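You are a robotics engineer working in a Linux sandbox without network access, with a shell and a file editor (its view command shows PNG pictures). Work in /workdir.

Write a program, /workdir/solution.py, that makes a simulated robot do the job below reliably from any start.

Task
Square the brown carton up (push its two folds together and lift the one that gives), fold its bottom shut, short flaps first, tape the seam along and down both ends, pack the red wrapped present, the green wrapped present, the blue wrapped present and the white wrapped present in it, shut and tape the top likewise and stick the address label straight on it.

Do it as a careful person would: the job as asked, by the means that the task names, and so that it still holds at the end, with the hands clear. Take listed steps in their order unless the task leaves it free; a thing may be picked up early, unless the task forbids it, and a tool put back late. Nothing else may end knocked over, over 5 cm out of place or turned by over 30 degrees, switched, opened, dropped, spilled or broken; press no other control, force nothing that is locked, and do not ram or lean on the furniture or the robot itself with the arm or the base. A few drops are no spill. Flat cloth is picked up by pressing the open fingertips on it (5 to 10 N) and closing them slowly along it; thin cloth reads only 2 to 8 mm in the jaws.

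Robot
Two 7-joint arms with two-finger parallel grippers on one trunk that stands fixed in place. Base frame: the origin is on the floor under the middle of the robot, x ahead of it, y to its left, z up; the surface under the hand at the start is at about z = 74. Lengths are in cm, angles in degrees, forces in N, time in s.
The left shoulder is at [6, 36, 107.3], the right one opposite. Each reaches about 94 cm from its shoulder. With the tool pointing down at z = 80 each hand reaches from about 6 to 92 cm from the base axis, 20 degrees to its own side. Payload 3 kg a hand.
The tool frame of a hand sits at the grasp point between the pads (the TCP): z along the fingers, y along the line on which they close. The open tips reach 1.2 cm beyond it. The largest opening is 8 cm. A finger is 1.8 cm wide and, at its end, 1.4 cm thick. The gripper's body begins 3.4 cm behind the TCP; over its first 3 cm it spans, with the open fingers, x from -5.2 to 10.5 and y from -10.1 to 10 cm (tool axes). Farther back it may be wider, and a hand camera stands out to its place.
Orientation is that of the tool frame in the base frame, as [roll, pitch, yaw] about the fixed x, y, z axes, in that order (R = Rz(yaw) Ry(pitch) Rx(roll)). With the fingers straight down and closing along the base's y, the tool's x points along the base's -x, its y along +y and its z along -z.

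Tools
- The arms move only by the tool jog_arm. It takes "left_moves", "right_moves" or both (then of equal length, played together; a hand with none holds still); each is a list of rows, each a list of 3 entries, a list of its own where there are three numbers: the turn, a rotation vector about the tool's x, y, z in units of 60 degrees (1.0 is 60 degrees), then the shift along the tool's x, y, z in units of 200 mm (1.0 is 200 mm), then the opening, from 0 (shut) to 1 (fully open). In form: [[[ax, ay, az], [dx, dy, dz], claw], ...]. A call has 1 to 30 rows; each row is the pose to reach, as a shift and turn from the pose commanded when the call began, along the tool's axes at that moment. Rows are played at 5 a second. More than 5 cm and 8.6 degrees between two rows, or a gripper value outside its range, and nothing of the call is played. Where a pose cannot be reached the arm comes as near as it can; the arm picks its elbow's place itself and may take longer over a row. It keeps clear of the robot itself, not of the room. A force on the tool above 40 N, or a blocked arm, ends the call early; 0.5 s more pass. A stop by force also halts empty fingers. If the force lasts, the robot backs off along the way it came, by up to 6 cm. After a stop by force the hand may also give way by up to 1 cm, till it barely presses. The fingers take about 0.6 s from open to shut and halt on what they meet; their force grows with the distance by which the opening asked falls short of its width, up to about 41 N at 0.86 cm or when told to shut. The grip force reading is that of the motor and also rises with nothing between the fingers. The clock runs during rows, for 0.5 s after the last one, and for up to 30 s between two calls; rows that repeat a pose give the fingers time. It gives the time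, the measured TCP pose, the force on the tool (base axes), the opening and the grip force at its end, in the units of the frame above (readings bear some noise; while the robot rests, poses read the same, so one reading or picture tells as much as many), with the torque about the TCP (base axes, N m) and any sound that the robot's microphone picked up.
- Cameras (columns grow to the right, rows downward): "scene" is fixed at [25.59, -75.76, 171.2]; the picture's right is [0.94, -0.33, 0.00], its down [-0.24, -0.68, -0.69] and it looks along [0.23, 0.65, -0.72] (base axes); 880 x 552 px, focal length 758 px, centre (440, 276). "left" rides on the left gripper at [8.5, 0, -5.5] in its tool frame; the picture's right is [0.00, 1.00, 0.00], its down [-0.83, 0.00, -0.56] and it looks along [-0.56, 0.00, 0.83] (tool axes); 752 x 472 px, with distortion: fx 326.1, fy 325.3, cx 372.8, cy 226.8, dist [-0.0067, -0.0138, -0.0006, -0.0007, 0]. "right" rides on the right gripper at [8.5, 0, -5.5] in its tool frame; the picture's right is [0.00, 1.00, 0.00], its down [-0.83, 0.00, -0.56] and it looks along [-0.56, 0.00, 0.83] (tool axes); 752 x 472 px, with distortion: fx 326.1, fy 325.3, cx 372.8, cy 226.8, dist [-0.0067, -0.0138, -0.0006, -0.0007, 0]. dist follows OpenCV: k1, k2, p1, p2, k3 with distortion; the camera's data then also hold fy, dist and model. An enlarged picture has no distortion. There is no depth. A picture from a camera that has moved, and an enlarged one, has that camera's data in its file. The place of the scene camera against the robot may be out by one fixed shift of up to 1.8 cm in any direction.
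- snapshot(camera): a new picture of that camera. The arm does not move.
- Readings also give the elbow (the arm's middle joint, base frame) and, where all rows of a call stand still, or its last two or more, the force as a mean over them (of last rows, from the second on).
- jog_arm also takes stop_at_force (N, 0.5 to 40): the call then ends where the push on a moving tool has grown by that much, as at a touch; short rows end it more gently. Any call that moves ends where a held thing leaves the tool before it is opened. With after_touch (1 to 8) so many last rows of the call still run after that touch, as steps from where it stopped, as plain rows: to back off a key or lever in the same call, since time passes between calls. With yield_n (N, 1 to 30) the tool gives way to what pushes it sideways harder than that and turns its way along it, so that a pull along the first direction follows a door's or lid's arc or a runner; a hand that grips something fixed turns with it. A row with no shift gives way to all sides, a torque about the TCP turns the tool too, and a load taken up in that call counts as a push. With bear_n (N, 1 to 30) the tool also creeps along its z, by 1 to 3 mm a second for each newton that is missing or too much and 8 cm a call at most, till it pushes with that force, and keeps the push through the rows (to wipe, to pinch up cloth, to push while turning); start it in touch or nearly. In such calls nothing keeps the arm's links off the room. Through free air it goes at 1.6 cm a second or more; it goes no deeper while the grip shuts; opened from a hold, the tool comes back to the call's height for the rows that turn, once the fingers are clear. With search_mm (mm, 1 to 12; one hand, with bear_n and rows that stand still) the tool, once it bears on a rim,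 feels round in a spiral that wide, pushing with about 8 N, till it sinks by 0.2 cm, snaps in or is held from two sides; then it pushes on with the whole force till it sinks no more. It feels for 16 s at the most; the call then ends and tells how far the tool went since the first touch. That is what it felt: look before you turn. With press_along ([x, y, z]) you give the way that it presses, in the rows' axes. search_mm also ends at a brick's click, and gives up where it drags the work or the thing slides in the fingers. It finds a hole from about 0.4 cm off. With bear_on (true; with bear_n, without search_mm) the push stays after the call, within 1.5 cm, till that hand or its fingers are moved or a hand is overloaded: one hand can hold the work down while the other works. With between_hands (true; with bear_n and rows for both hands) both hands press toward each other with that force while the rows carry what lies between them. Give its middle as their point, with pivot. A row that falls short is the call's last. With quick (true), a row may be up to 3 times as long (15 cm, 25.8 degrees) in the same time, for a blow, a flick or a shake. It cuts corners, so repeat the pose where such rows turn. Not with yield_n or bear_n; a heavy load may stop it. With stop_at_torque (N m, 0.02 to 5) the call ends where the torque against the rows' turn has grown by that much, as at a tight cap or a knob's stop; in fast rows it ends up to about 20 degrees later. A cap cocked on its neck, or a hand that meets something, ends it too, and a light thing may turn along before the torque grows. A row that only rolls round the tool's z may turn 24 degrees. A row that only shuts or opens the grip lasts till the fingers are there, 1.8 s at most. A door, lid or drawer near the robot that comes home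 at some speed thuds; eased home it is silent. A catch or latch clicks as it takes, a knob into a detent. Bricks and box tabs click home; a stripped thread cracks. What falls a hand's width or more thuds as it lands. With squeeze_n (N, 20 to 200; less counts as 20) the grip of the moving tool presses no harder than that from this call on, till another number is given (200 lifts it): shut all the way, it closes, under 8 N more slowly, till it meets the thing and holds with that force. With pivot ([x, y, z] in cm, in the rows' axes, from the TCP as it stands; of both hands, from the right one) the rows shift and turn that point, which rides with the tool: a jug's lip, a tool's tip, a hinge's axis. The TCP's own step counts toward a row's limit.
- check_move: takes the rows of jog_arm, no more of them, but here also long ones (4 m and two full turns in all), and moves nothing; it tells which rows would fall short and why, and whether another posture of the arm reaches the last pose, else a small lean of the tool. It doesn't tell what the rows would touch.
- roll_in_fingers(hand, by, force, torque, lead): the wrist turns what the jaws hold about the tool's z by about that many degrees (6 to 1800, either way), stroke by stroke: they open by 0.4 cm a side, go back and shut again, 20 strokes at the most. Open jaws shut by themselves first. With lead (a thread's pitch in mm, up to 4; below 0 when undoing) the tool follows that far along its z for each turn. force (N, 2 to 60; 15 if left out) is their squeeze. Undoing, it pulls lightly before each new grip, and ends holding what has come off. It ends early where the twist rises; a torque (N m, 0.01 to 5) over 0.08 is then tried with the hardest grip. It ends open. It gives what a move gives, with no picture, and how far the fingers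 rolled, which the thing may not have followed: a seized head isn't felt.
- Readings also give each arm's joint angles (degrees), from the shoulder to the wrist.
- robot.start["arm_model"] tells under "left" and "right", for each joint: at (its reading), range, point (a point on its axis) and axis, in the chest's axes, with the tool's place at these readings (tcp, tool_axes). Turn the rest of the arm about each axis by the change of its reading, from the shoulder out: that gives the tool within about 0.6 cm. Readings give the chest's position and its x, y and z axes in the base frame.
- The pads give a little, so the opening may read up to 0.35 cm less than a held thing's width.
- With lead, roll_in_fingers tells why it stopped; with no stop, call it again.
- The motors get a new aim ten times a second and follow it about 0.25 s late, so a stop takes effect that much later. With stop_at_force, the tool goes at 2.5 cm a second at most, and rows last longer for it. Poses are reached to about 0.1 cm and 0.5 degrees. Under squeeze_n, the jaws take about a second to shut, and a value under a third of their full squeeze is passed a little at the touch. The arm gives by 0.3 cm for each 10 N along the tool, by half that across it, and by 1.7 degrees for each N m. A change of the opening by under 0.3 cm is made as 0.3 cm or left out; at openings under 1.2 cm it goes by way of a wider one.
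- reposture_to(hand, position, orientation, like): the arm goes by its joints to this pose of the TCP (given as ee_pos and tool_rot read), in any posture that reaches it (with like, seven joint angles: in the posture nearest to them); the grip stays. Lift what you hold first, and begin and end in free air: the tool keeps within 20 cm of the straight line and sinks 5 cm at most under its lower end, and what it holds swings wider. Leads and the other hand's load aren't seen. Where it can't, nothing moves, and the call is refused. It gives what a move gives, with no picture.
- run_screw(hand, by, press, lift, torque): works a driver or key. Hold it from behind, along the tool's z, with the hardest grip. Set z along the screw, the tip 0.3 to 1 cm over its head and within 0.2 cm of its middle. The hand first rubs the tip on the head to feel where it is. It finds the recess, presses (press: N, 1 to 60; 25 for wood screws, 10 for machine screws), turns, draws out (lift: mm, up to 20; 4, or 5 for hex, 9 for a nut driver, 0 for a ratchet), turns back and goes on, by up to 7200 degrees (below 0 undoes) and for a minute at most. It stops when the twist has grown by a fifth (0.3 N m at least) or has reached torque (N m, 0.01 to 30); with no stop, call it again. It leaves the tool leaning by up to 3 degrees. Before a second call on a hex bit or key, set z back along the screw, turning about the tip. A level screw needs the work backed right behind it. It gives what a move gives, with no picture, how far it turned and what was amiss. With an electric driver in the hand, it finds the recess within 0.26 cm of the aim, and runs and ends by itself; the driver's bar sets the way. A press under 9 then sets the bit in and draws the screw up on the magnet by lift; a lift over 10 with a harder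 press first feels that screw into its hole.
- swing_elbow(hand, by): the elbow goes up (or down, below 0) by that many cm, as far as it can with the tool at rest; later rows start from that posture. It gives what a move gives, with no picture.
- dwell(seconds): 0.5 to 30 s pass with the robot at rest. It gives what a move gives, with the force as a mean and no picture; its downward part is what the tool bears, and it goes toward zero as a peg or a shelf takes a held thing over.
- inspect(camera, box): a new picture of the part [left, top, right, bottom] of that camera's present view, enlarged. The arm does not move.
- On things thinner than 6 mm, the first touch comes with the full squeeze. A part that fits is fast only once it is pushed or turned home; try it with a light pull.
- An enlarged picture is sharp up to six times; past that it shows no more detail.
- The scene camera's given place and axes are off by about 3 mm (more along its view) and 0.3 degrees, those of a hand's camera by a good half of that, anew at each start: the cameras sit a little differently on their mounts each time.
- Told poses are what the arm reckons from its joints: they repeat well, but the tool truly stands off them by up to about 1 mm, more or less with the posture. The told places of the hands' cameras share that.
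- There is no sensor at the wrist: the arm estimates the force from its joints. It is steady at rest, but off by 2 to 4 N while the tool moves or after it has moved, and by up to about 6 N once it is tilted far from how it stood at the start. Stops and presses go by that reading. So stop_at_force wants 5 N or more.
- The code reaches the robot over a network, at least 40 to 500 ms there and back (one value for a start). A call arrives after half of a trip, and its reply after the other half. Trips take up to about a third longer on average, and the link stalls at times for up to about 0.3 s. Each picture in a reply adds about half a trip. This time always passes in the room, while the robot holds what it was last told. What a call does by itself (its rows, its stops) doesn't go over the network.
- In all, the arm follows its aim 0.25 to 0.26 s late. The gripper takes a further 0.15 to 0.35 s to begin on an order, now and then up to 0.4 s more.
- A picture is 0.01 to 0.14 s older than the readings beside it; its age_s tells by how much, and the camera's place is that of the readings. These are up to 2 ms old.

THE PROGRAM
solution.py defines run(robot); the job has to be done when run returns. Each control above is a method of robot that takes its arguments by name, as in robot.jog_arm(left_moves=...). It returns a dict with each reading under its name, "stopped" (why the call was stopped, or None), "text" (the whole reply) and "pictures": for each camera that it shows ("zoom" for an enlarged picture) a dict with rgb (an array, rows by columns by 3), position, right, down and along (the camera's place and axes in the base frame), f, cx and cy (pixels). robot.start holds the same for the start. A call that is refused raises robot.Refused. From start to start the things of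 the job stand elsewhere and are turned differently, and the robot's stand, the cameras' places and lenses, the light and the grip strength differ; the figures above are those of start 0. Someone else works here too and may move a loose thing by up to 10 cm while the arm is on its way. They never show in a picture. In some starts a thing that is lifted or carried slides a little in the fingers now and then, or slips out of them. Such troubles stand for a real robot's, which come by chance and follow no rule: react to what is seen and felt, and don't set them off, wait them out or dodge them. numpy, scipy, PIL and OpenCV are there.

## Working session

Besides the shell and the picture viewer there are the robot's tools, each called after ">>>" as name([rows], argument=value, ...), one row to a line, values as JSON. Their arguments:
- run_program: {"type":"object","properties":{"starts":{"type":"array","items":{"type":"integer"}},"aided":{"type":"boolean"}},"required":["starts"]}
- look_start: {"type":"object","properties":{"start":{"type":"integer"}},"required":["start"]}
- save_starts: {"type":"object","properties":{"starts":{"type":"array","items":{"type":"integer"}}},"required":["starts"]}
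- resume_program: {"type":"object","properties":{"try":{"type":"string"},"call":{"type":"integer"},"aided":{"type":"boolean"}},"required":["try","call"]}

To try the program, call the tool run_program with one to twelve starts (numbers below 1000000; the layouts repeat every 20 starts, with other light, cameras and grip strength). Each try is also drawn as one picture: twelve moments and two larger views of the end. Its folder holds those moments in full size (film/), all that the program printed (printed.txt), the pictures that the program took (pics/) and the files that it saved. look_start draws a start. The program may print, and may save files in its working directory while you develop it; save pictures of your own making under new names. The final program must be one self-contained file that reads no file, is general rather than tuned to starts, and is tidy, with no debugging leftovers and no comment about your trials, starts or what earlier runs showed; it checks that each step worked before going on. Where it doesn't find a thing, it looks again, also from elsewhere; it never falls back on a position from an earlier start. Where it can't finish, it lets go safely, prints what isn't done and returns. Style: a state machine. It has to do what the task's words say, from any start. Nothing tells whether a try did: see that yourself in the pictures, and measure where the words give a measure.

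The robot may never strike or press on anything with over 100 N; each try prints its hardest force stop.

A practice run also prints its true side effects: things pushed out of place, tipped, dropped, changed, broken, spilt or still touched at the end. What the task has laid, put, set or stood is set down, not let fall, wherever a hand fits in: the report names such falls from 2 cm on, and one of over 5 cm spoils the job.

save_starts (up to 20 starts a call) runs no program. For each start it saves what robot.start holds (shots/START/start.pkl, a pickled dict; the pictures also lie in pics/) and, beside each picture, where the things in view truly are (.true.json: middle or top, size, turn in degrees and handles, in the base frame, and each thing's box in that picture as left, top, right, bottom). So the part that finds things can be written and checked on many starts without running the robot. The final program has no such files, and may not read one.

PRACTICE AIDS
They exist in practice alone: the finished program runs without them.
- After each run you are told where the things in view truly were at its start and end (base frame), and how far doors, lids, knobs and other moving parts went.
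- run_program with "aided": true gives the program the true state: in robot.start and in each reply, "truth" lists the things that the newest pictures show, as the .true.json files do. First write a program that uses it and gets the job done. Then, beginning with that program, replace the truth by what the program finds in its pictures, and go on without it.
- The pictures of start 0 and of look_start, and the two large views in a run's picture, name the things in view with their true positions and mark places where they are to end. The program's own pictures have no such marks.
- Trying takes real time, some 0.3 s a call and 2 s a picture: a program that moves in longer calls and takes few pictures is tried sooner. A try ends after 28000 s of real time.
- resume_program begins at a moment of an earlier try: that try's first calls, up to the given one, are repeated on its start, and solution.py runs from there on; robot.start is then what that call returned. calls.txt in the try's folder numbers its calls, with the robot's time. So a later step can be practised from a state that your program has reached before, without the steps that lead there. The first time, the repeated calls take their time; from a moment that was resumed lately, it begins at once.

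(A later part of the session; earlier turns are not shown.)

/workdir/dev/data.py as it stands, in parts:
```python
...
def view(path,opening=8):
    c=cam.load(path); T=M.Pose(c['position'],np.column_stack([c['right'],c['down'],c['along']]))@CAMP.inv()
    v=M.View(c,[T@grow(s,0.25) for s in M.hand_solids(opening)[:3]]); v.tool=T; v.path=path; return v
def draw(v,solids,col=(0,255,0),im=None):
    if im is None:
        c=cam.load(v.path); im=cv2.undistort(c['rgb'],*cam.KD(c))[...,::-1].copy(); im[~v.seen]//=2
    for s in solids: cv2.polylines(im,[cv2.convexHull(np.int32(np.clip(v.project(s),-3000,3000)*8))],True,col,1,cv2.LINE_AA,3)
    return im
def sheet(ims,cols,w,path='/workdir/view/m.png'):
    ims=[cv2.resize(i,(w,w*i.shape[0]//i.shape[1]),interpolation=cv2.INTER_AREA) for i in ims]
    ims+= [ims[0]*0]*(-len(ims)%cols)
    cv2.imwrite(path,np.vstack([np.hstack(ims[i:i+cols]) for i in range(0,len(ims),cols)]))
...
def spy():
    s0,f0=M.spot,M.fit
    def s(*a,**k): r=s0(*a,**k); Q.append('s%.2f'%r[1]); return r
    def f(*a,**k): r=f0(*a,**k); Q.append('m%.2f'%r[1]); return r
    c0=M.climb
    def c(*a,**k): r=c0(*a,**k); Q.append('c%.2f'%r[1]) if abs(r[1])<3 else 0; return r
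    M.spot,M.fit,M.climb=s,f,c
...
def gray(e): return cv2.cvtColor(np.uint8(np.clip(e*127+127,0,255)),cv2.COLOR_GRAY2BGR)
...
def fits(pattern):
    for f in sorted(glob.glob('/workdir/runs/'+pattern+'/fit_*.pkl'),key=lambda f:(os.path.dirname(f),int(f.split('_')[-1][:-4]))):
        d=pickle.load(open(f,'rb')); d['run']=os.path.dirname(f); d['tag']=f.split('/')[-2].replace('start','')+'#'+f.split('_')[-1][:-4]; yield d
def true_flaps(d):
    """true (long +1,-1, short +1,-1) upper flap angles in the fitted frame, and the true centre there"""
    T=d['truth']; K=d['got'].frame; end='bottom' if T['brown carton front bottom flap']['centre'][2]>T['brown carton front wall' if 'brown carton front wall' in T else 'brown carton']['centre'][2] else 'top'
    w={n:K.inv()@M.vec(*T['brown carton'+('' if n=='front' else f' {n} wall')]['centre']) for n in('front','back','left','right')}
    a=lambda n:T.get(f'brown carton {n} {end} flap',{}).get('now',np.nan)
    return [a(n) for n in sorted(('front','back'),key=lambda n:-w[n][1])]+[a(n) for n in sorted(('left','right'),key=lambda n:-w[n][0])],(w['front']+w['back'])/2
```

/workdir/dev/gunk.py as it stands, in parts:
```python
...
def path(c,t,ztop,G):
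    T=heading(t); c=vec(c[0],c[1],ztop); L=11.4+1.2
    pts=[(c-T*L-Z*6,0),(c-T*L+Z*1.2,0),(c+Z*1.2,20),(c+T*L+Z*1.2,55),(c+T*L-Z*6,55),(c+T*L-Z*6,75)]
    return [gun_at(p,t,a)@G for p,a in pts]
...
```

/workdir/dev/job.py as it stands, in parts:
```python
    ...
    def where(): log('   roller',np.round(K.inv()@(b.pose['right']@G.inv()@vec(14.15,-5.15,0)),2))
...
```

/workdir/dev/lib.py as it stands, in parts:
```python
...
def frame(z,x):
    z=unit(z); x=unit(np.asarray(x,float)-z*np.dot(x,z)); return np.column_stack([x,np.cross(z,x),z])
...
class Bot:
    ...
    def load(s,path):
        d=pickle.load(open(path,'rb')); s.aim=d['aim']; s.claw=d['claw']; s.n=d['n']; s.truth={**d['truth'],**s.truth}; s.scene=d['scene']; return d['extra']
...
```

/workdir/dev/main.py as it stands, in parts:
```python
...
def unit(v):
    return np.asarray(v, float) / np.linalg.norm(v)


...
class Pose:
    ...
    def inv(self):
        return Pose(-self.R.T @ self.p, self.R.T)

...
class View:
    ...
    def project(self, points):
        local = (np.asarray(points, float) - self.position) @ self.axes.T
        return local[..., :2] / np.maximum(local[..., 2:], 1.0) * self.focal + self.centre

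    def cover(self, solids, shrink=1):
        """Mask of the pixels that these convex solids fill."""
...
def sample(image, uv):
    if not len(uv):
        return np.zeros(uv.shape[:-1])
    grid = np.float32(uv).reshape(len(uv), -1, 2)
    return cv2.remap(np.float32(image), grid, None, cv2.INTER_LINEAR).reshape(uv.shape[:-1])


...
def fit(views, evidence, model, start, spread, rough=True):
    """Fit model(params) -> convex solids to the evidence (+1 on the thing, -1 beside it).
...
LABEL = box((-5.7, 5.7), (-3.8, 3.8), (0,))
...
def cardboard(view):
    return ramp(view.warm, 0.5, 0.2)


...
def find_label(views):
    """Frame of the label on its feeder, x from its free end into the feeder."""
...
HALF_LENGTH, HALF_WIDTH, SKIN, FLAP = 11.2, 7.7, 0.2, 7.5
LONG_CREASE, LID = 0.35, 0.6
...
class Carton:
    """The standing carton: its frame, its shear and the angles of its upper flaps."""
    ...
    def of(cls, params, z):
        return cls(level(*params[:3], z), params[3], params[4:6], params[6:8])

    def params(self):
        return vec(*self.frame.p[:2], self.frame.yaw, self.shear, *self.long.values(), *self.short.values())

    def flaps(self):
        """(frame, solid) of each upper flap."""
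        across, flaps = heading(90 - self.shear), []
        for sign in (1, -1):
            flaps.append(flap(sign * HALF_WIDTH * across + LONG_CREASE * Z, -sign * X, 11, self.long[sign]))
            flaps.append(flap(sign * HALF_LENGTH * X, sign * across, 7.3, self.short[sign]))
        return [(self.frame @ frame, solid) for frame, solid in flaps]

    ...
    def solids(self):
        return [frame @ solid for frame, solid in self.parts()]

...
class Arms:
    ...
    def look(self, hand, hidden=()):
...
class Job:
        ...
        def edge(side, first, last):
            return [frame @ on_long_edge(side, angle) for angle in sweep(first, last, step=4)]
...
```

View /workdir/runs/060_start107/film.png

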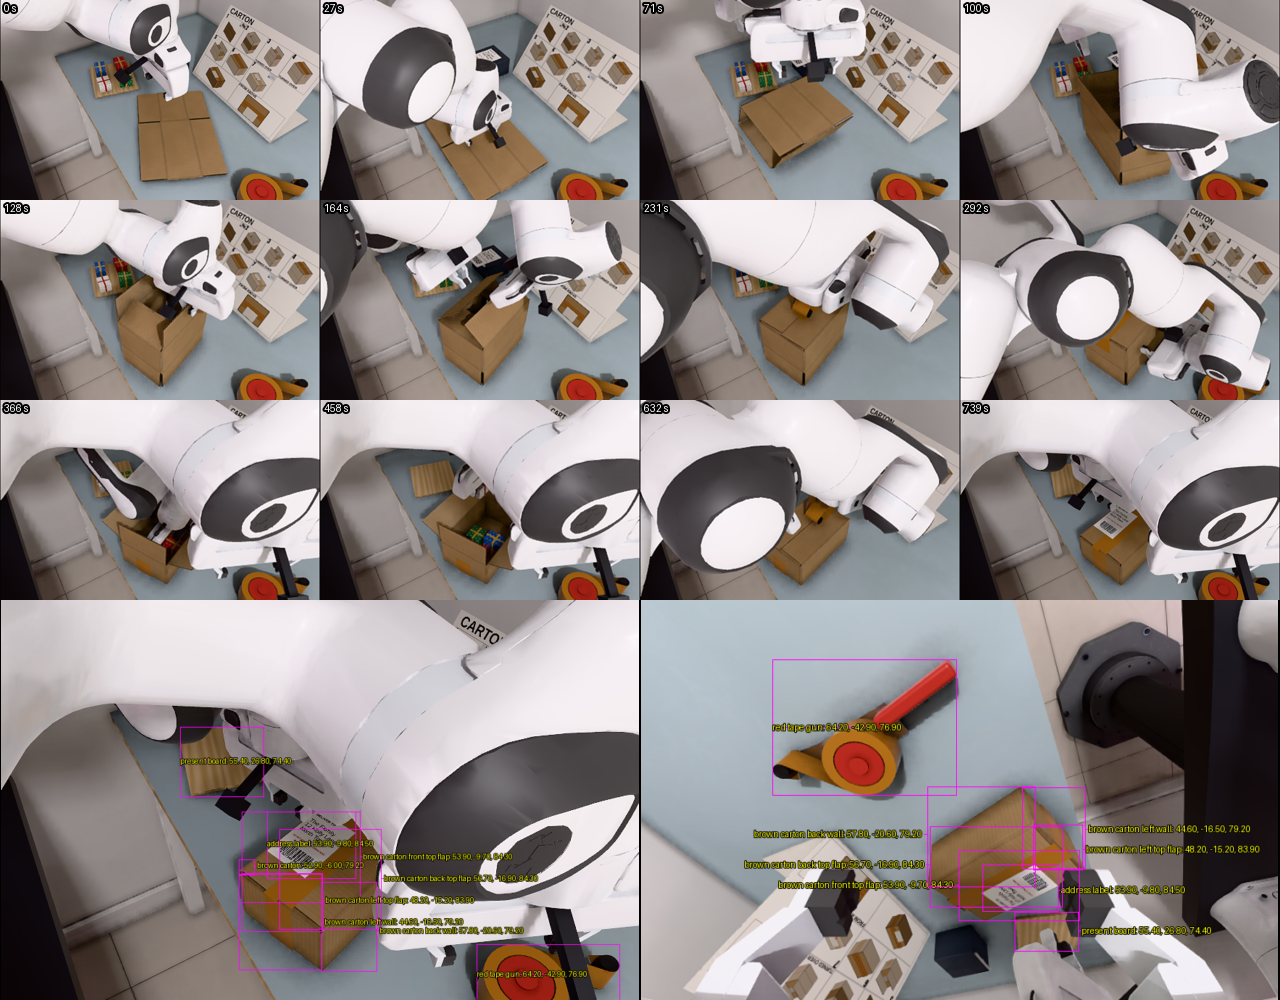

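```bash
cd /workdir/dev; cat > /tmp/a.py <<'E'
import sys; sys.path.insert(0,'/workdir/dev')
from data import *
import main as M
ims=[]
for run,n in (('060_start110',71),('060_start110',75)):
    d=pickle.load(open(f'/workdir/runs/{run}/fit_{n}.pkl','rb'))
    for k in d['looks']:
        v=look('/workdir/runs/'+run,k); ims.append(draw(v,d['got'].solids())); ims.append(gray(M.cardboard(v)*v.seen))
sheet(ims,2,620)
E
python3 /tmp/a.py; grep -n 'carton \[' ../runs/060_start109/brief.txt | cut -c1-150 | sed -n 3,12p
```

```text
14: #55 carton [54.9,-15.1,20.4] z91 sh5 L[0,0] S[67,59] m0.80 | err [0.0,0.2,0.0] -0.6 th87 [0,0,62,61]
16: #72 carton [55.3,-14.8,21.6] z91 sh3 L[93,71] S[87,87] m0.82 | err [0.3,0.1,0.0] 0.6 th88 [50,53,89,89]
18: #76 carton [54.9,-15.0,21.4] z91 sh3 L[90,-59] S[90,90] m0.61 | err [-0.1,0.1,0.0] 0.4 th88 [90,90,90,90]
21: #81 carton [54.6,-15.1,22.0] z91 sh3 L[94,71] S[88,88] m0.82 | err [0.2,0.1,0.0] -0.0 th88 [51,53,89,89]
23: #85 carton [54.4,-15.3,21.8] z91 sh3 L[90,-54] S[90,90] m0.64 | err [-0.0,0.2,0.0] -0.2 th88 [89,89,90,90]
26: #90 carton [53.9,-15.5,22.4] z91 sh3 L[94,71] S[88,90] m0.82 | err [0.2,0.1,0.0] 0.4 th88 [51,53,89,89]
28: #94 carton [53.7,-15.5,21.9] z91 sh3 L[90,90] S[90,90] m0.79 | err [-0.1,0.2,0.0] -0.1 th88 [89,89,90,90]
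35: #139 carton [53.9,-15.6,24.8] z91 sh5 L[94,90] S[90,91] m0.89 | err [-0.0,0.1,0.0] -0.2 th88 [90,90,90,90]
39: #153 carton [54.1,-15.4,24.9] z84 sh-2 L[3,2] S[6,-2] m0.89 | err [0.2,0.1,0.0] -0.1 th87 [1,1,-1,1]
41: #160 carton [54.1,-15.3,25.0] z84 sh-2 L[-66,-67] S[5,-2] m0.88 | err [0.3,0.0,0.0] -0.0 th87 [-65,-64,-1,1]
```

View /workdir/view/m.png

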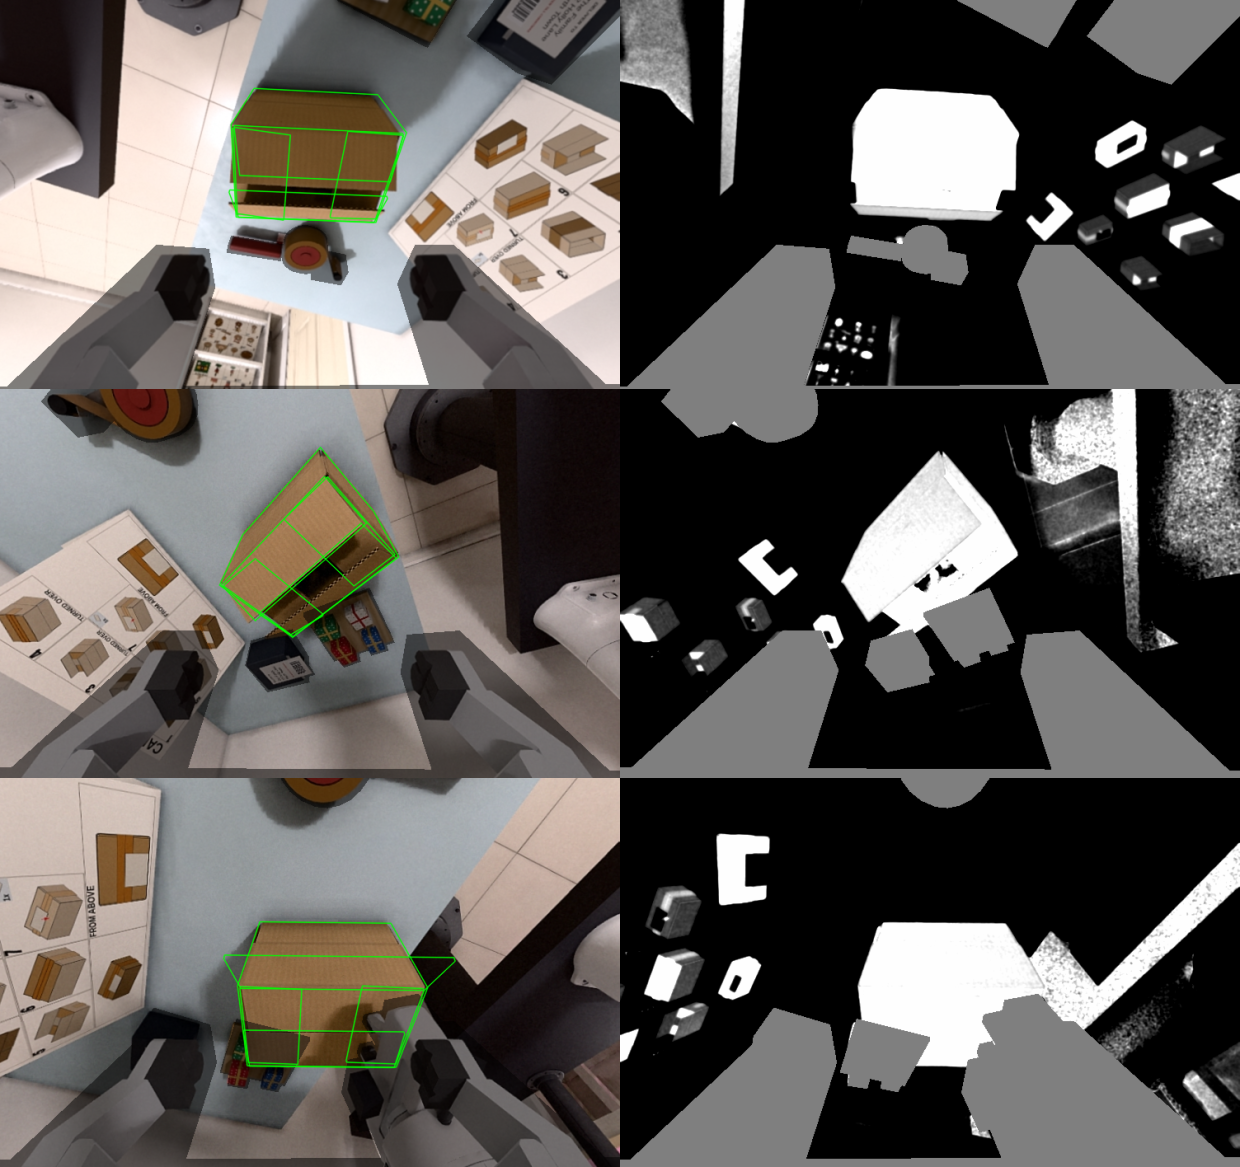

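```bash
cd /workdir/dev; cat > /tmp/fitstat.py <<'E'
import sys; sys.path.insert(0,'/workdir/dev')
from data import *
import main as M, re
rows=[]
for d in fits('060_*'):
    try: t,c=true_flaps(d)
    except KeyError: continue
    g=d['got'].params(); e=g[4:]-np.array(t)
    if np.nanmax(abs(e[:2]))>12 or np.nanmax(abs(e[2:]))>12: print(d['tag'],np.round(g[4:]),np.round(t),'m%.2f'%d['got'].match,len(d['looks']))
    rows.append([*c[:2],*e,d['got'].match])
rows=np.array(rows); print(len(rows),np.nanpercentile(abs(rows),[50,90,99],axis=0).round(2), np.percentile(rows[:,-1],[0,2,10]))
E
python3 /tmp/fitstat.py
```

```text
060_107#81 [91. 81. 87. 88.] [50. 53. 89. 89.] m0.81 2
060_107#244 [50. -5.  4.  0.] [-6. -8.  0.  0.] m0.86 2
060_107#253 [ 90. -10.  66.  61.] [-6. -8. 60. 60.] m0.77 2
060_107#278 [90. 41. 83. 84.] [39. 40. 88. 88.] m0.81 2
060_108#257 [-6. -4. 73. 54.] [-6. -8. 54. 54.] m0.76 2
060_109#72 [93. 71. 87. 87.] [50. 53. 89. 89.] m0.82 2
060_109#76 [ 90. -59.  90.  90.] [90. 90. 90. 90.] m0.61 1
060_109#81 [94. 71. 88. 88.] [51. 53. 89. 89.] m0.82 2
060_109#85 [ 90. -54.  90.  90.] [89. 89. 90. 90.] m0.64 1
060_109#90 [94. 71. 88. 90.] [51. 53. 89. 89.] m0.82 2
060_110#46 [-3.  3. 64. 80.] [ 1. -0. 61. 62.] m0.87 2
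060_110#71 [91. 68. 85. 85.] [50. 53. 89. 89.] m0.81 2
060_110#75 [ 90. -62.  90.  90.] [90. 90. 90. 90.] m0.66 1
060_110#81 [93. 65. 85. 85.] [51. 53. 89. 89.] m0.80 2
060_110#85 [ 90. -61.  90.  90.] [90. 89. 90. 90.] m0.64 1
060_110#91 [93. 63. 85. 85.] [52. 53. 89. 89.] m0.82 2
060_110#95 [ 90. -59.  90.  90.] [90. 90. 90. 90.] m0.66 1
060_111#246 [-8. -4. 72. 62.] [-8. -7. 60. 61.] m0.86 2
060_112#59 [-1.  2. 64. 80.] [ 0.  0. 60. 62.] m0.89 2
060_112#83 [67. 58. 85. 87.] [50. 53. 89. 89.] m0.93 2
060_112#258 [-4. -9. 78. 80.] [-8. -7. 54. 51.] m0.83 2
060_113#70 [49. 81. 86. 85.] [50. 53. 89. 89.] m0.82 2
060_113#242 [ 91. -10.  72.  50.] [-6. -8. 54. 51.] m0.86 2
060_114#80 [49. 70. 85. 86.] [50. 53. 89. 89.] m0.81 2
060_114#251 [90. -9. 68. 62.] [-5. -9. 61. 61.] m0.82 2
150 [[1.4000e-01 1.0000e-01 1.2000e+00 2.2600e+00 2.7000e+00 1.6000e+00
  8.3000e-01]
 [4.1000e-01 2.4000e-01 9.6900e+00 5.9000e+00 5.7900e+00 3.9300e+00
  9.0000e-01]
 [4.6000e-01 4.5000e-01 9.6070e+01 1.4957e+02 1.7970e+01 1.7400e+01
  9.9000e-01]] [0.61344538 0.64082051 0.74305354]
```

```bash
cd /workdir/dev; cat > /tmp/a.py <<'E'
import sys; sys.path.insert(0,'/workdir/dev')
from data import *
import main as M
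ims=[]
for run,n in [a.split(':') for a in sys.argv[1:]]:
    d=pickle.load(open(f'/workdir/runs/{run}/fit_{n}.pkl','rb'))
    for k in d['looks']:
        v=look('/workdir/runs/'+run,k); ims.append(draw(v,d['got'].solids())[20:330,160:600]); ims.append(gray(M.cardboard(v)*v.seen)[20:330,160:600])
sheet(ims,4,330)
E
python3 /tmp/a.py 060_start107:244 060_start107:253 060_start113:242 060_start112:258 060_start107:81
```

```text
(no output)
```

View /workdir/view/m.png

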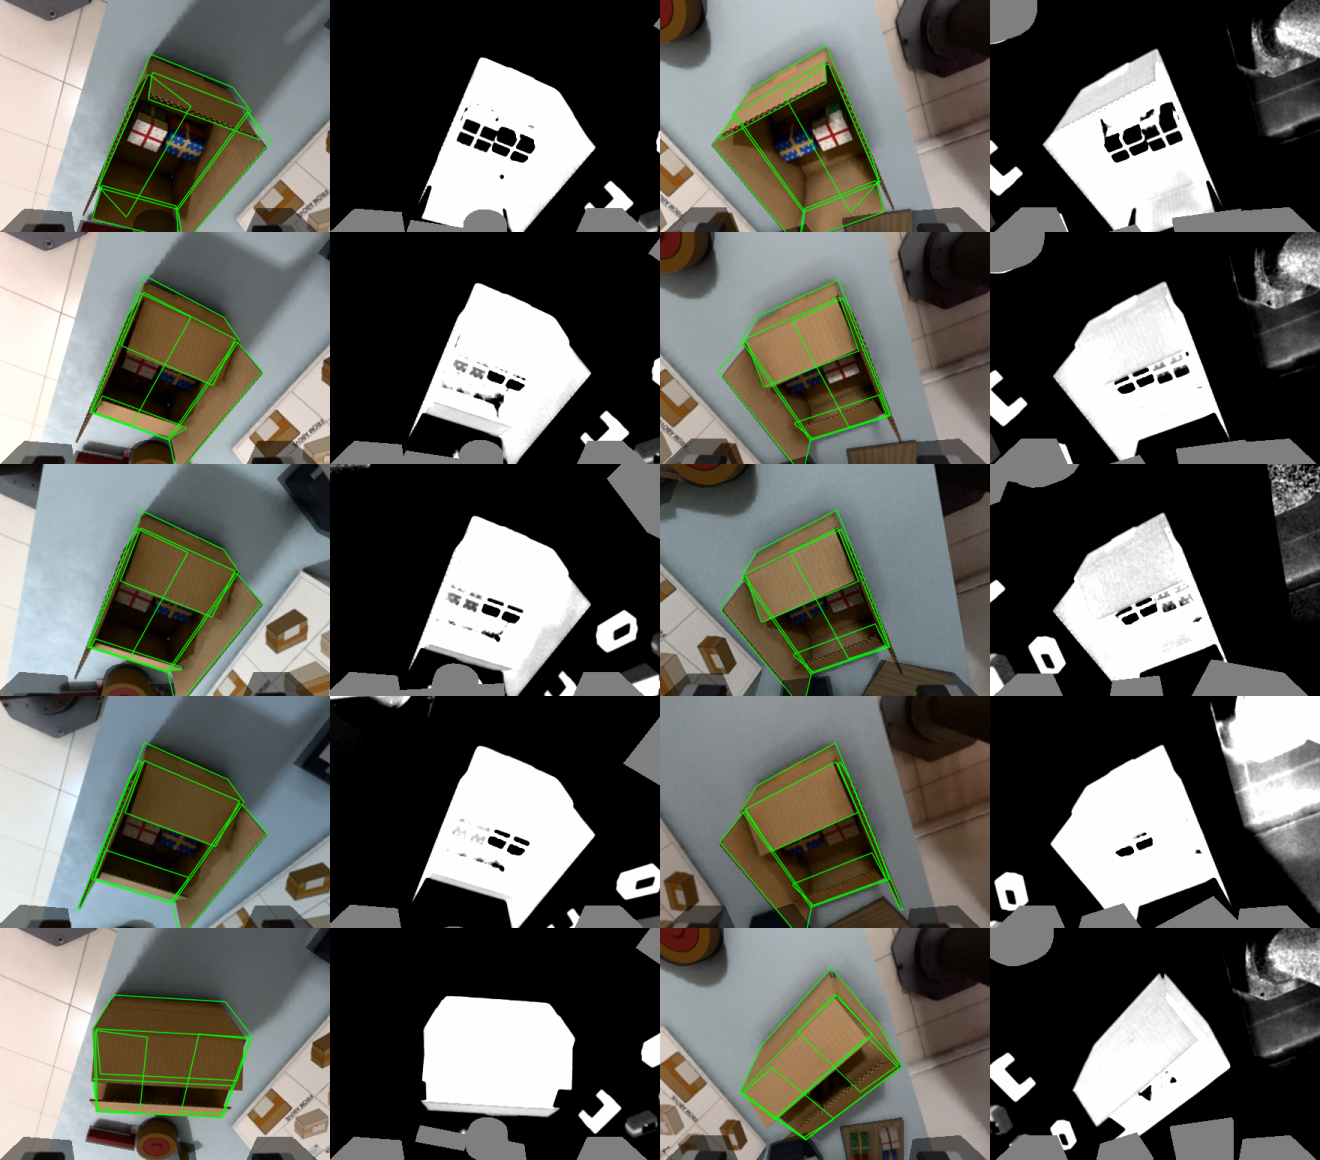

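```bash
cd /workdir/dev; cat > /tmp/edge.py <<'E'
import sys; sys.path.insert(0,'/workdir/dev')
from data import *
import main as M
from main import *
ANG=np.arange(-80,93,2.)
def edge_score(view,frame,half):
    """pieces x samples"""
    xs=np.linspace(-half+0.5,half-0.5,36).reshape(6,6)
    face=np.sign((frame.inv()@view.position)[1])
    pts=np.stack([xs,0*xs,0*xs+FLAP],-1)
    uv=view.project(frame@pts); t=unit(uv[-1,-1]-uv[0,0]); n=t[::-1]*(1,-1)
    grid=(uv[None]+np.arange(-6,7,1.)[:,None,None,None]*n).reshape(13,36,2)
    seen=sample(view.seen,grid).reshape(13,6,6).min((0,2))>0.5
    out=[]
    for ch in (view.light,view.warm):
        pr=sample(ch,grid).reshape(13,6,6).mean(2)
        out.append(abs(pr[4:]-pr[:-4])[1:-1].max(0))
    return np.tanh(np.max(out,0)/0.5),seen
res=[]
for pat in ('059_*','060_*'):
  for d in fits(pat):
    try: t,c=true_flaps(d)
    except KeyError: continue
    V=[look(d['run'],k) for k in d['looks']]
    if None in V or np.hypot(*c[:2])>2: continue
    guess=min(d['guesses'],key=lambda g:abs(g.frame.p[2]-d['got'].frame.p[2])); z=guess.frame.p[2]
    model=lambda p: Carton.of(p,z).solids()
    p,_=fit(V,cardboard,model,guess.params(),(3,3,8,0,0,0,0,0))
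    p,m=fit(V,cardboard,model,p,(0.5,0.5,2,4,6,6,6,6))
    ev=[cardboard(v)*v.seen for v in V]
    A=np.zeros((4,len(ANG))); Es=np.zeros((4,len(ANG),len(V),6)); Ss=Es.copy()
    for i,fi in enumerate((0,2,1,3)):
        base=[v.cover([s for k,s in enumerate(model(p)) if k!=fi+1]) for v in V]
        for j,a in enumerate(ANG):
            q=p.copy(); q[4+i]=a; f,s=Carton.of(q,z).flaps()[fi]
            A[i,j]=sum(e[v.cover([f@s])&~b].sum() for v,e,b in zip(V,ev,base))
            for k,v in enumerate(V): Es[i,j,k],Ss[i,j,k]=edge_score(v,f,s[-1,0])
    res.append(dict(tag=d['tag'],t=np.array(t),p=p,m=m,guess=guess.params(),A=A,E=Es,S=Ss,old=d['got'].params(),c=(Carton.of(p,z).frame.inv()@(d['got'].frame@c))))
pickle.dump(res,open('/tmp/edge.pkl','wb'))
E
time python3 /tmp/edge.py
cat > /tmp/edge2.py <<'E'
import pickle,numpy as np
R=pickle.load(open('/tmp/edge.pkl','rb')); ANG=np.arange(-80,93,2.)
print(len(R))
for r in R:
    e=r['p'][4:]-r['t']
    if np.nanmax(abs(e))>12: print('refined',r['tag'],r['p'][4:].round(),r['t'].round(),r['guess'][4:].round())
E
python3 /tmp/edge2.py
```

```text
204
refined 059_100#111 [89. 90. 89. 88.] [52. 52. 89. 89.] [89. 90. 90. 90.]
refined 059_101#100 [ 1. -1. 70. 80.] [ 0. -0. 61. 62.] [-3.  2. 70. 80.]
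refined 059_101#323 [-4. -3. 80. 50.] [-7. -7. 62. 61.] [-6. -5. 80. 50.]
refined 059_106#64 [-1. -6. 54. 77.] [ 0. -4. 51. 64.] [-2.  0. 54. 77.]
refined 059_106#106 [91. 90. 90. 90.] [51. 52. 89. 89.] [90. 90. 90. 90.]
refined 060_107#253 [ 50. -10.  60.  60.] [-6. -8. 60. 60.] [50. -5. 60. 60.]
refined 060_107#261 [ 90. -10.  66.  61.] [-6. -8. 60. 60.] [ 90. -10.  66.  61.]
refined 060_108#265 [-5. -9. 73. 54.] [-6. -7. 54. 54.] [-6. -4. 73. 54.]
refined 060_109#81 [94. 71. 88. 88.] [51. 53. 89. 89.] [93. 71. 87. 87.]
refined 060_109#90 [94. 71. 88. 90.] [51. 53. 89. 89.] [94. 71. 88. 88.]
refined 060_110#54 [ 1. -2. 64. 80.] [ 1. -0. 61. 62.] [-3.  3. 64. 80.]
refined 060_110#81 [93. 65. 85. 85.] [51. 53. 89. 89.] [91. 68. 85. 85.]
refined 060_110#91 [93. 63. 85. 85.] [52. 53. 89. 89.] [93. 65. 85. 85.]
refined 060_111#254 [-6. -8. 72. 62.] [-8. -7. 59. 60.] [-8. -4. 72. 62.]
refined 060_112#67 [-0. -1. 64. 80.] [ 0. -0. 60. 62.] [-1.  2. 64. 80.]
refined 060_112#266 [-8. -5. 78. 80.] [-8. -7. 54. 51.] [-4. -9. 78. 80.]
refined 060_113#250 [ 91. -10.  72.  50.] [-6. -8. 54. 51.] [ 91. -10.  72.  50.]
refined 060_114#259 [ 90. -11.  67.  62.] [-6. -9. 61. 61.] [90. -9. 68. 62.]
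real	3m8.675s
user	3m8.198s
sys	0m1.960s
```

```bash
cd /workdir/dev; cat > /tmp/edge2.py <<'E'
import pickle,numpy as np,sys
R=pickle.load(open('/tmp/edge.pkl','rb')); ANG=np.arange(-80,93,2.)
def run(wa,neutral,show=False,short=False):
    bad=[];E=[]
    for r in R:
        for i in ((2,3) if short else (0,1)):
            t=r['t'][i]
            if np.isnan(t) or (short and max(r['t'][:2])>25): continue
            e=np.where(r['S'][i]>0,r['E'][i],neutral).mean((1,2)); s=e+wa*r['A'][i]/1000
            if short: s[ANG<-12]=-9
            a=ANG[s.argmax()]; E.append(a-t)
            if abs(a-t)>10: bad.append((r['tag'],i,round(t),a,round(s.max()-s[abs(ANG-t)<6].max(),2),round(e[abs(ANG-t)<6].max(),2),round(e[s.argmax()],2)))
    E=np.array(E); print(wa,neutral,len(bad),len(E),np.percentile(abs(E),[50,90]).round(1))
    if show:
        for b in bad[:60]: print(*b)
for sh in (0,1):
  for wa in (0,0.05,0.1,0.2,0.4): run(wa,0.3,short=sh)
run(0.1,0.3,True); run(0.1,0.3,True,True)
E
python3 /tmp/edge2.py
```

```text
0 0.3 100 408 [ 2.7 56.5]
0.05 0.3 88 408 [ 2.3 26. ]
0.1 0.3 86 408 [ 2.3 22.8]
0.2 0.3 80 408 [ 2.2 20.2]
0.4 0.3 79 408 [ 2.2 19. ]
0 0.3 15 256 [2.  5.5]
0.05 0.3 6 256 [2.  4.6]
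0.1 0.3 6 256 [2.  4.8]
0.2 0.3 5 256 [2.  4.9]
0.4 0.3 5 256 [2.  4.9]
0.1 0.3 86 408 [ 2.3 22.8]
059_100#90 0 46 64.0 0.05 0.72 0.76
059_101#116 0 45 82.0 0.22 0.71 0.94
059_101#163 0 90 64.0 0.65 0.11 0.82
059_101#163 1 90 78.0 0.35 0.08 0.44
059_101#167 0 90 80.0 0.47 0.22 0.69
059_101#167 1 90 76.0 0.45 0.23 0.68
059_101#209 0 90 64.0 0.63 0.11 0.8
059_101#209 1 90 78.0 0.34 0.09 0.44
059_102#71 0 45 72.0 0.11 0.77 0.93
059_102#75 0 88 56.0 0.06 0.32 0.39
059_102#117 0 90 72.0 0.38 0.09 0.52
059_102#117 1 90 70.0 0.34 0.09 0.44
059_103#73 1 52 78.0 0.01 0.96 0.96
059_103#125 0 90 76.0 0.39 0.13 0.55
059_103#125 1 90 64.0 0.56 0.14 0.75
059_106#80 0 45 84.0 0.22 0.39 0.56
059_106#106 0 51 80.0 0.04 0.77 0.81
060_107#81 0 50 62.0 0.06 0.74 0.8
060_107#85 0 89 64.0 0.04 0.27 0.3
060_107#130 0 90 68.0 0.3 0.14 0.5
060_107#130 1 90 72.0 0.28 0.12 0.43
060_107#282 0 90 56.0 0.31 0.24 0.56
060_107#282 1 89 -74.0 0.18 0.25 0.64
060_107#323 0 90 70.0 0.36 0.1 0.5
060_107#323 1 90 72.0 0.31 0.1 0.43
060_108#84 0 50 70.0 0.04 0.74 0.79
060_108#84 1 52 80.0 0.09 0.83 0.95
060_108#88 0 90 56.0 0.06 0.24 0.3
060_108#88 1 90 58.0 0.02 0.22 0.26
060_108#133 0 90 62.0 0.43 0.11 0.61
060_108#133 1 90 70.0 0.32 0.13 0.44
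060_108#286 0 90 58.0 0.12 0.42 0.55
060_108#286 1 90 -74.0 0.05 0.41 0.68
060_108#327 0 90 64.0 0.4 0.11 0.57
060_108#327 1 90 74.0 0.32 0.1 0.43
060_108#339 0 90 70.0 0.38 0.11 0.52
060_108#339 1 90 74.0 0.32 0.1 0.44
060_108#351 0 90 70.0 0.38 0.11 0.52
060_108#351 1 90 74.0 0.33 0.09 0.45
060_109#85 0 89 56.0 0.02 0.28 0.3
060_109#85 1 89 60.0 0.01 0.28 0.3
060_109#139 0 90 72.0 0.29 0.17 0.52
060_109#139 1 90 74.0 0.25 0.17 0.44
060_109#294 0 90 58.0 0.16 0.31 0.48
060_109#294 1 89 -74.0 0.16 0.31 0.67
060_109#335 0 90 74.0 0.36 0.13 0.52
060_109#335 1 90 74.0 0.3 0.13 0.45
060_110#71 0 50 64.0 0.07 0.74 0.8
060_110#75 0 90 56.0 0.09 0.32 0.41
060_110#81 0 51 64.0 0.04 0.75 0.79
060_110#85 0 90 56.0 0.08 0.33 0.41
060_110#91 0 52 68.0 0.05 0.74 0.79
060_110#95 0 90 56.0 0.07 0.34 0.41
060_111#120 0 90 64.0 0.36 0.12 0.54
060_111#120 1 90 74.0 0.34 0.12 0.46
060_111#275 0 89 56.0 0.31 0.19 0.51
060_111#275 1 89 -74.0 0.24 0.19 0.67
060_111#316 0 90 64.0 0.4 0.12 0.58
060_111#316 1 90 74.0 0.34 0.1 0.47
060_112#132 0 90 70.0 0.26 0.14 0.42
0.1 0.3 6 256 [2.  4.8]
059_101#92 2 61 48.0 0.09 0.71 0.79
059_101#315 2 62 42.0 0.16 0.68 0.84
060_108#248 3 -1 92.0 0.0 0.63 0.68
060_109#265 2 61 46.0 0.03 0.62 0.66
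060_111#246 2 60 46.0 0.13 0.62 0.75
060_114#55 2 50 92.0 0.05 0.69 0.74
```

```bash
cd /workdir/dev; cat > /tmp/a.py <<'E'
import sys; sys.path.insert(0,'/workdir/dev')
from data import *
import main as M, cam
from main import *
def rect(v,pts):
    c=cam.load(v.path); im=cv2.undistort(c['rgb'],*cam.KD(c))[...,::-1]
    uv=np.float32(v.project(pts)); o=cv2.remap(im,uv,None,cv2.INTER_LINEAR); w=cv2.remap(np.float32(v.warm),uv,None,cv2.INTER_LINEAR)
    return np.uint8(np.clip(o*(110/np.median(o[...,1]+1.)),0,255)),gray((w-np.median(w))/0.6)
ims=[]
for s in (107,108,109,111,112,114):
    run=f'/workdir/runs/060_start{s}'
    F=[d for d in fits(f'060_start{s}') if len(d['looks'])==2 and min(true_flaps(d)[0])>85]
    row=[]
    for d in (F[0],F[-1]):
        K=d['got'].frame; v=look(run,d['looks'][1])
        a,b=np.meshgrid(np.arange(9,-9,-0.15),np.arange(1.5,-11,-0.15)); wall=rect(v,K@np.stack([0*a-11.4,a,b],-1))
        a,b=np.meshgrid(np.arange(9,-9,-0.15),np.arange(12.5,-12.5,-0.15)); lid=rect(v,K@np.stack([b,a,0*a+LID],-1))
        row+=[np.vstack([lid[0],wall[0]]),np.vstack([lid[1],wall[1]])]
    ims.append(np.hstack(row))
sheet(ims,2,600)
E
python3 /tmp/a.py
```

```text
(no output)
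```

View /workdir/view/m.png

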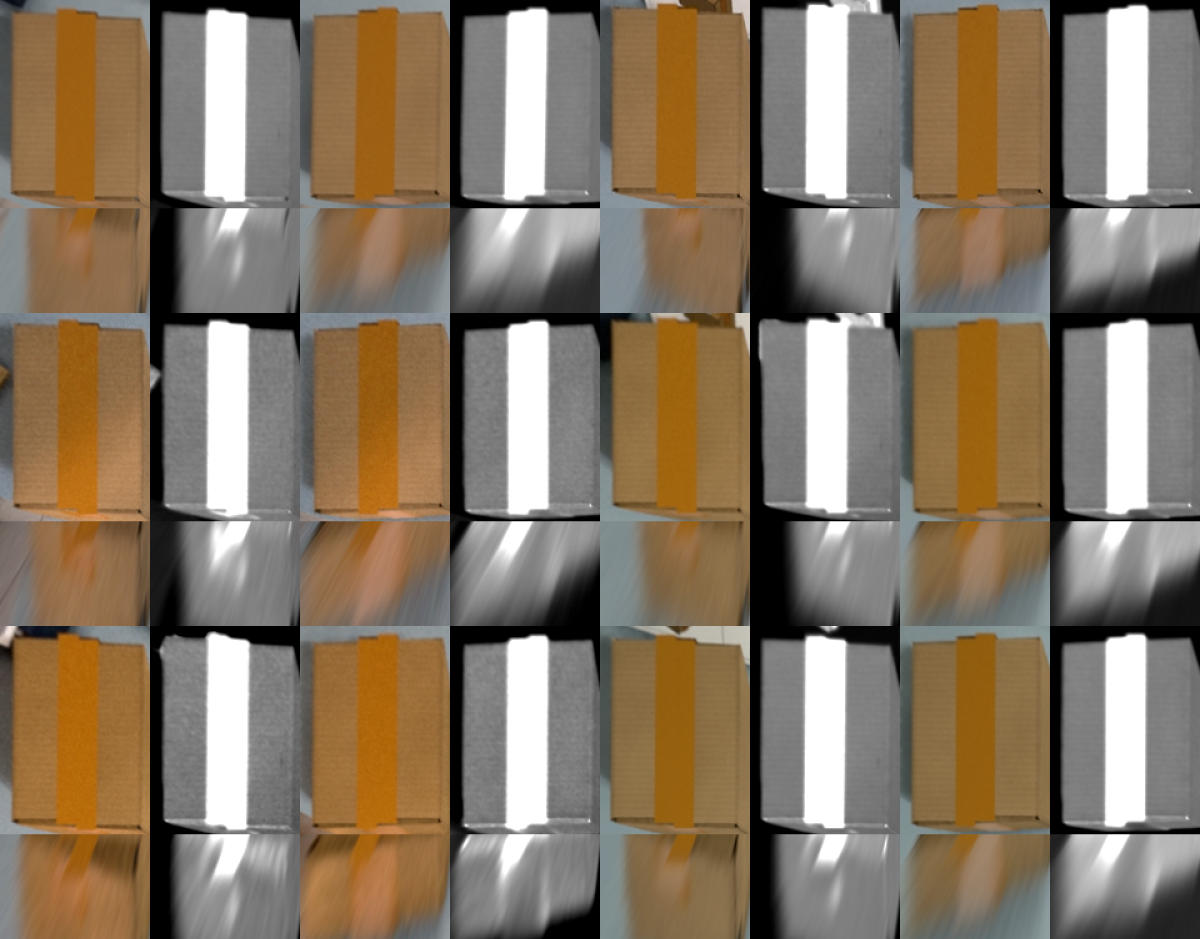

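```bash
cd /workdir/runs; for s in 107 112 113 114; do echo == $s; grep -E 'take_label|stick_label' 060_start$s/log.txt | grep -v snapshot | sed 's/travel:[0-9]* //' | cut -c1-170 | sed -n 3,14p | grep -v '^==' ; done; cd ../dev; cat > /tmp/a.py <<'E'
import sys; sys.path.insert(0,'/workdir/dev')
from data import *
import main as M
from main import *
spy(); ims=[]
for run,n in (('108',330),('108',332),('108',334),('107',326),('109',338),('113',318)):
    run='/workdir/runs/060_start'+run
    ns=[int(f.split('_')[-1][:-4]) for f in glob.glob(run+'/look_*.pkl')]; n=min(ns,key=lambda k:abs(k-n))
    v=look(run,n); r=find_label([v]); print(run[-3:],n,q(),r and (r.p.round(1),round(r.yaw,1))); ims.append(draw(v,[r@LABEL] if r else []))
sheet(ims,3,430)
E
python3 /tmp/a.py
```

```text
== 107
#325 t690  take_label:1567 | l[71.4,19.6,98.5] F[1,-1,0] o7.98 g0 q[-1,28,18,94,-10,60,-42]
#327 t693  take_label:1574 | l[68.9,19.3,92.5] F[2,-2,2] o4.47 g0 q[26,24,-19,117,-84,0,6]
#328 t696  take_label:1575 | l[70.1,19.3,82.8] F[1,-2,3] o4.47 g0 q[20,38,-11,104,-118,2,40]
#329 t697  take_label:1577 | l[70.1,19.3,83.4] F[-6,0,11] o0.47 g22 q[19,37,-10,105,-119,3,41]
#330 t702  take_label:1578 | l[71.8,19.3,94.2] F[2,-1,2] o0.03 g21 q[19,26,-10,108,-121,5,41]
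#331 t706  stick_label:1584 | l[52.5,-10.5,101.2] F[2,-2,2] o0.03 g22 q[48,18,7,110,-66,55,24]
#332 t707  stick_label:1585 | l[52.5,-10.5,94.3] F[2,-2,4] o0.03 g21 q[51,25,3,110,-70,51,31]
#333 t710  stick_label:1586 | l[49.7,-11.4,87.6] F[2,-1,6] o0.03 g21 q[48,30,6,111,-62,44,28]
#334 t712  stick_label:1587 | l[49.8,-11.4,87.6] F[2,-2,3] o1.22 g0 q[48,30,6,111,-62,44,28]
#335 t715  stick_label:1588 | l[48.0,-12.0,89.8] F[3,-1,1] o1.22 g0 q[49,27,7,112,-60,46,28]
#336 t716  stick_label:1589 | l[45.0,-12.8,93.7] F[2,-1,1] o1.22 g0 q[50,21,9,114,-57,50,26]
== 112
#330 t687  take_label:1567 | l[66.4,19.8,98.4] F[0,0,1] o7.97 g0 q[26,19,-11,107,5,55,-49]
#332 t691  take_label:1574 | l[64.4,19.5,92.4] F[2,-1,-2] o4.47 g0 q[63,27,-54,134,-41,-14,-26]
#333 t694  take_label:1575 | l[65.5,19.4,82.8] F[1,0,0] o4.47 g0 q[59,46,-49,128,-33,-25,-23]
#334 t696  take_label:1577 | l[65.5,19.4,83.5] F[0,0,14] o0.43 g31 q[60,47,-50,129,-32,-26,-23]
#335 t701  take_label:1578 | l[67.1,19.5,94.2] F[0,-1,1] o0.03 g23 q[72,40,-64,133,-30,-25,-26]
#336 t704  stick_label:1584 | l[45.3,-4.7,101.2] F[1,0,-1] o0.03 g23 q[135,47,-84,127,-4,42,-1]
#337 t706  stick_label:1585 | l[45.3,-4.8,94.2] F[-1,-2,0] o0.03 g23 q[129,51,-75,128,-3,36,3]
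#338 t709  stick_label:1586 | l[42.8,-6.3,87.4] F[0,2,2] o0.03 g23 q[120,45,-63,128,3,31,2]
#339 t710  stick_label:1587 | l[42.8,-6.3,87.4] F[0,1,0] o1.25 g0 q[120,45,-63,128,3,31,2]
#340 t713  stick_label:1588 | l[41.2,-7.2,89.8] F[0,-1,-1] o1.25 g0 q[125,43,-67,128,2,35,2]
#341 t714  stick_label:1589 | l[38.6,-8.6,93.8] F[0,0,0] o1.25 g0 q[133,40,-73,127,1,41,3]
== 113
#317 t663  take_label:1567 | l[63.4,28.2,98.3] F[1,-1,-3] o8.0 g0 q[14,11,-6,118,2,51,-70]
#319 t667  take_label:1574 | l[61.1,28.6,92.2] F[1,1,-2] o4.52 g0 q[-38,19,48,147,19,-20,-122]
#320 t671  take_label:1575 | l[62.2,28.3,82.6] F[0,1,-2] o4.52 g0 q[-24,36,33,140,14,-32,-122]
#321 t672  take_label:1577 | l[62.3,28.3,83.3] F[0,1,11] o0.51 g30 q[-25,36,34,141,13,-33,-122]
#322 t673  take_label:1578 | l[62.6,28.2,83.9] F[4,-1,8] o0.23 g29 q[-14,33,20,141,-1,-34,-106] left hand out of reach, approached as far as the arm can:row 2 (row 2: joi
#330 t689  take_label:1565 | r[46.9,-34.8,110.0] F[2,1,-2] o8.0 g0 q[11,-26,-8,140,-4,65,-60]
#331 t692  take_label:1567 | l[63.6,28.1,98.5] F[-1,0,-1] o8.0 g0 q[8,11,0,117,0,52,-68]
#333 t694  take_label:1574 | l[61.0,28.8,92.5] F[0,1,-2] o4.52 g0 q[-34,17,42,148,9,-20,-112]
#334 t697  take_label:1575 | l[62.2,28.4,82.8] F[1,1,-2] o4.52 g0 q[-23,36,31,141,11,-32,-120]
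== 114
#324 t708  take_label:1567 | l[67.9,29.6,98.5] F[4,-1,0] o7.75 g0 q[-19,20,27,108,-11,55,-46]
#326 t711  take_label:1574 | l[65.8,29.3,92.5] F[3,1,1] o4.45 g0 q[4,19,-6,120,-115,-2,27]
#327 t714  take_label:1575 | l[66.9,29.4,82.8] F[4,0,1] o4.45 g0 q[-9,33,10,114,-137,8,45]
#328 t716  take_label:1577 | l[66.9,29.4,83.8] F[-4,0,17] o0.27 g45 q[-9,31,11,114,-138,9,46]
#329 t721  take_label:1578 | l[68.6,29.5,94.3] F[0,1,-1] o0.03 g39 q[-12,20,15,117,-138,8,47]
#330 t725  stick_label:1584 | l[51.8,-8.7,101.2] F[2,1,-1] o0.03 g40 q[27,18,29,113,-72,60,27]
#331 t726  stick_label:1585 | l[51.9,-8.8,94.3] F[2,2,1] o0.03 g40 q[29,25,27,113,-78,59,34]
#332 t730  stick_label:1586 | l[49.0,-9.7,87.7] F[1,1,8] o0.03 g40 q[27,31,28,113,-73,52,34]
#333 t732  stick_label:1587 | l[49.0,-9.7,87.6] F[2,-1,0] o1.22 g0 q[27,31,28,113,-73,52,34]
#334 t734  stick_label:1588 | l[47.4,-10.2,89.8] F[2,0,-2] o1.22 g0 q[28,28,30,115,-70,53,32]
#335 t736  stick_label:1589 | l[44.4,-11.2,93.7] F[4,0,0] o1.22 g0 q[28,22,33,117,-64,56,30]
108 330 [s0.54 m0.00] None
108 332 [s0.54 m0.00] None
108 334 [s0.56 m0.74] (array([65.6, 24. , 81.5]), np.float64(18.2))
107 326 [s0.59 m0.74] (array([75.4, 19.3, 81.5]), np.float64(-0.2))
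109 338 [s0.56 m0.74] (array([77.7, 20.1, 81.5]), np.float64(10.5))
113 318 [s0.78 m0.74] (array([67.4, 26.9, 81.5]), np.float64(-15.3))
```

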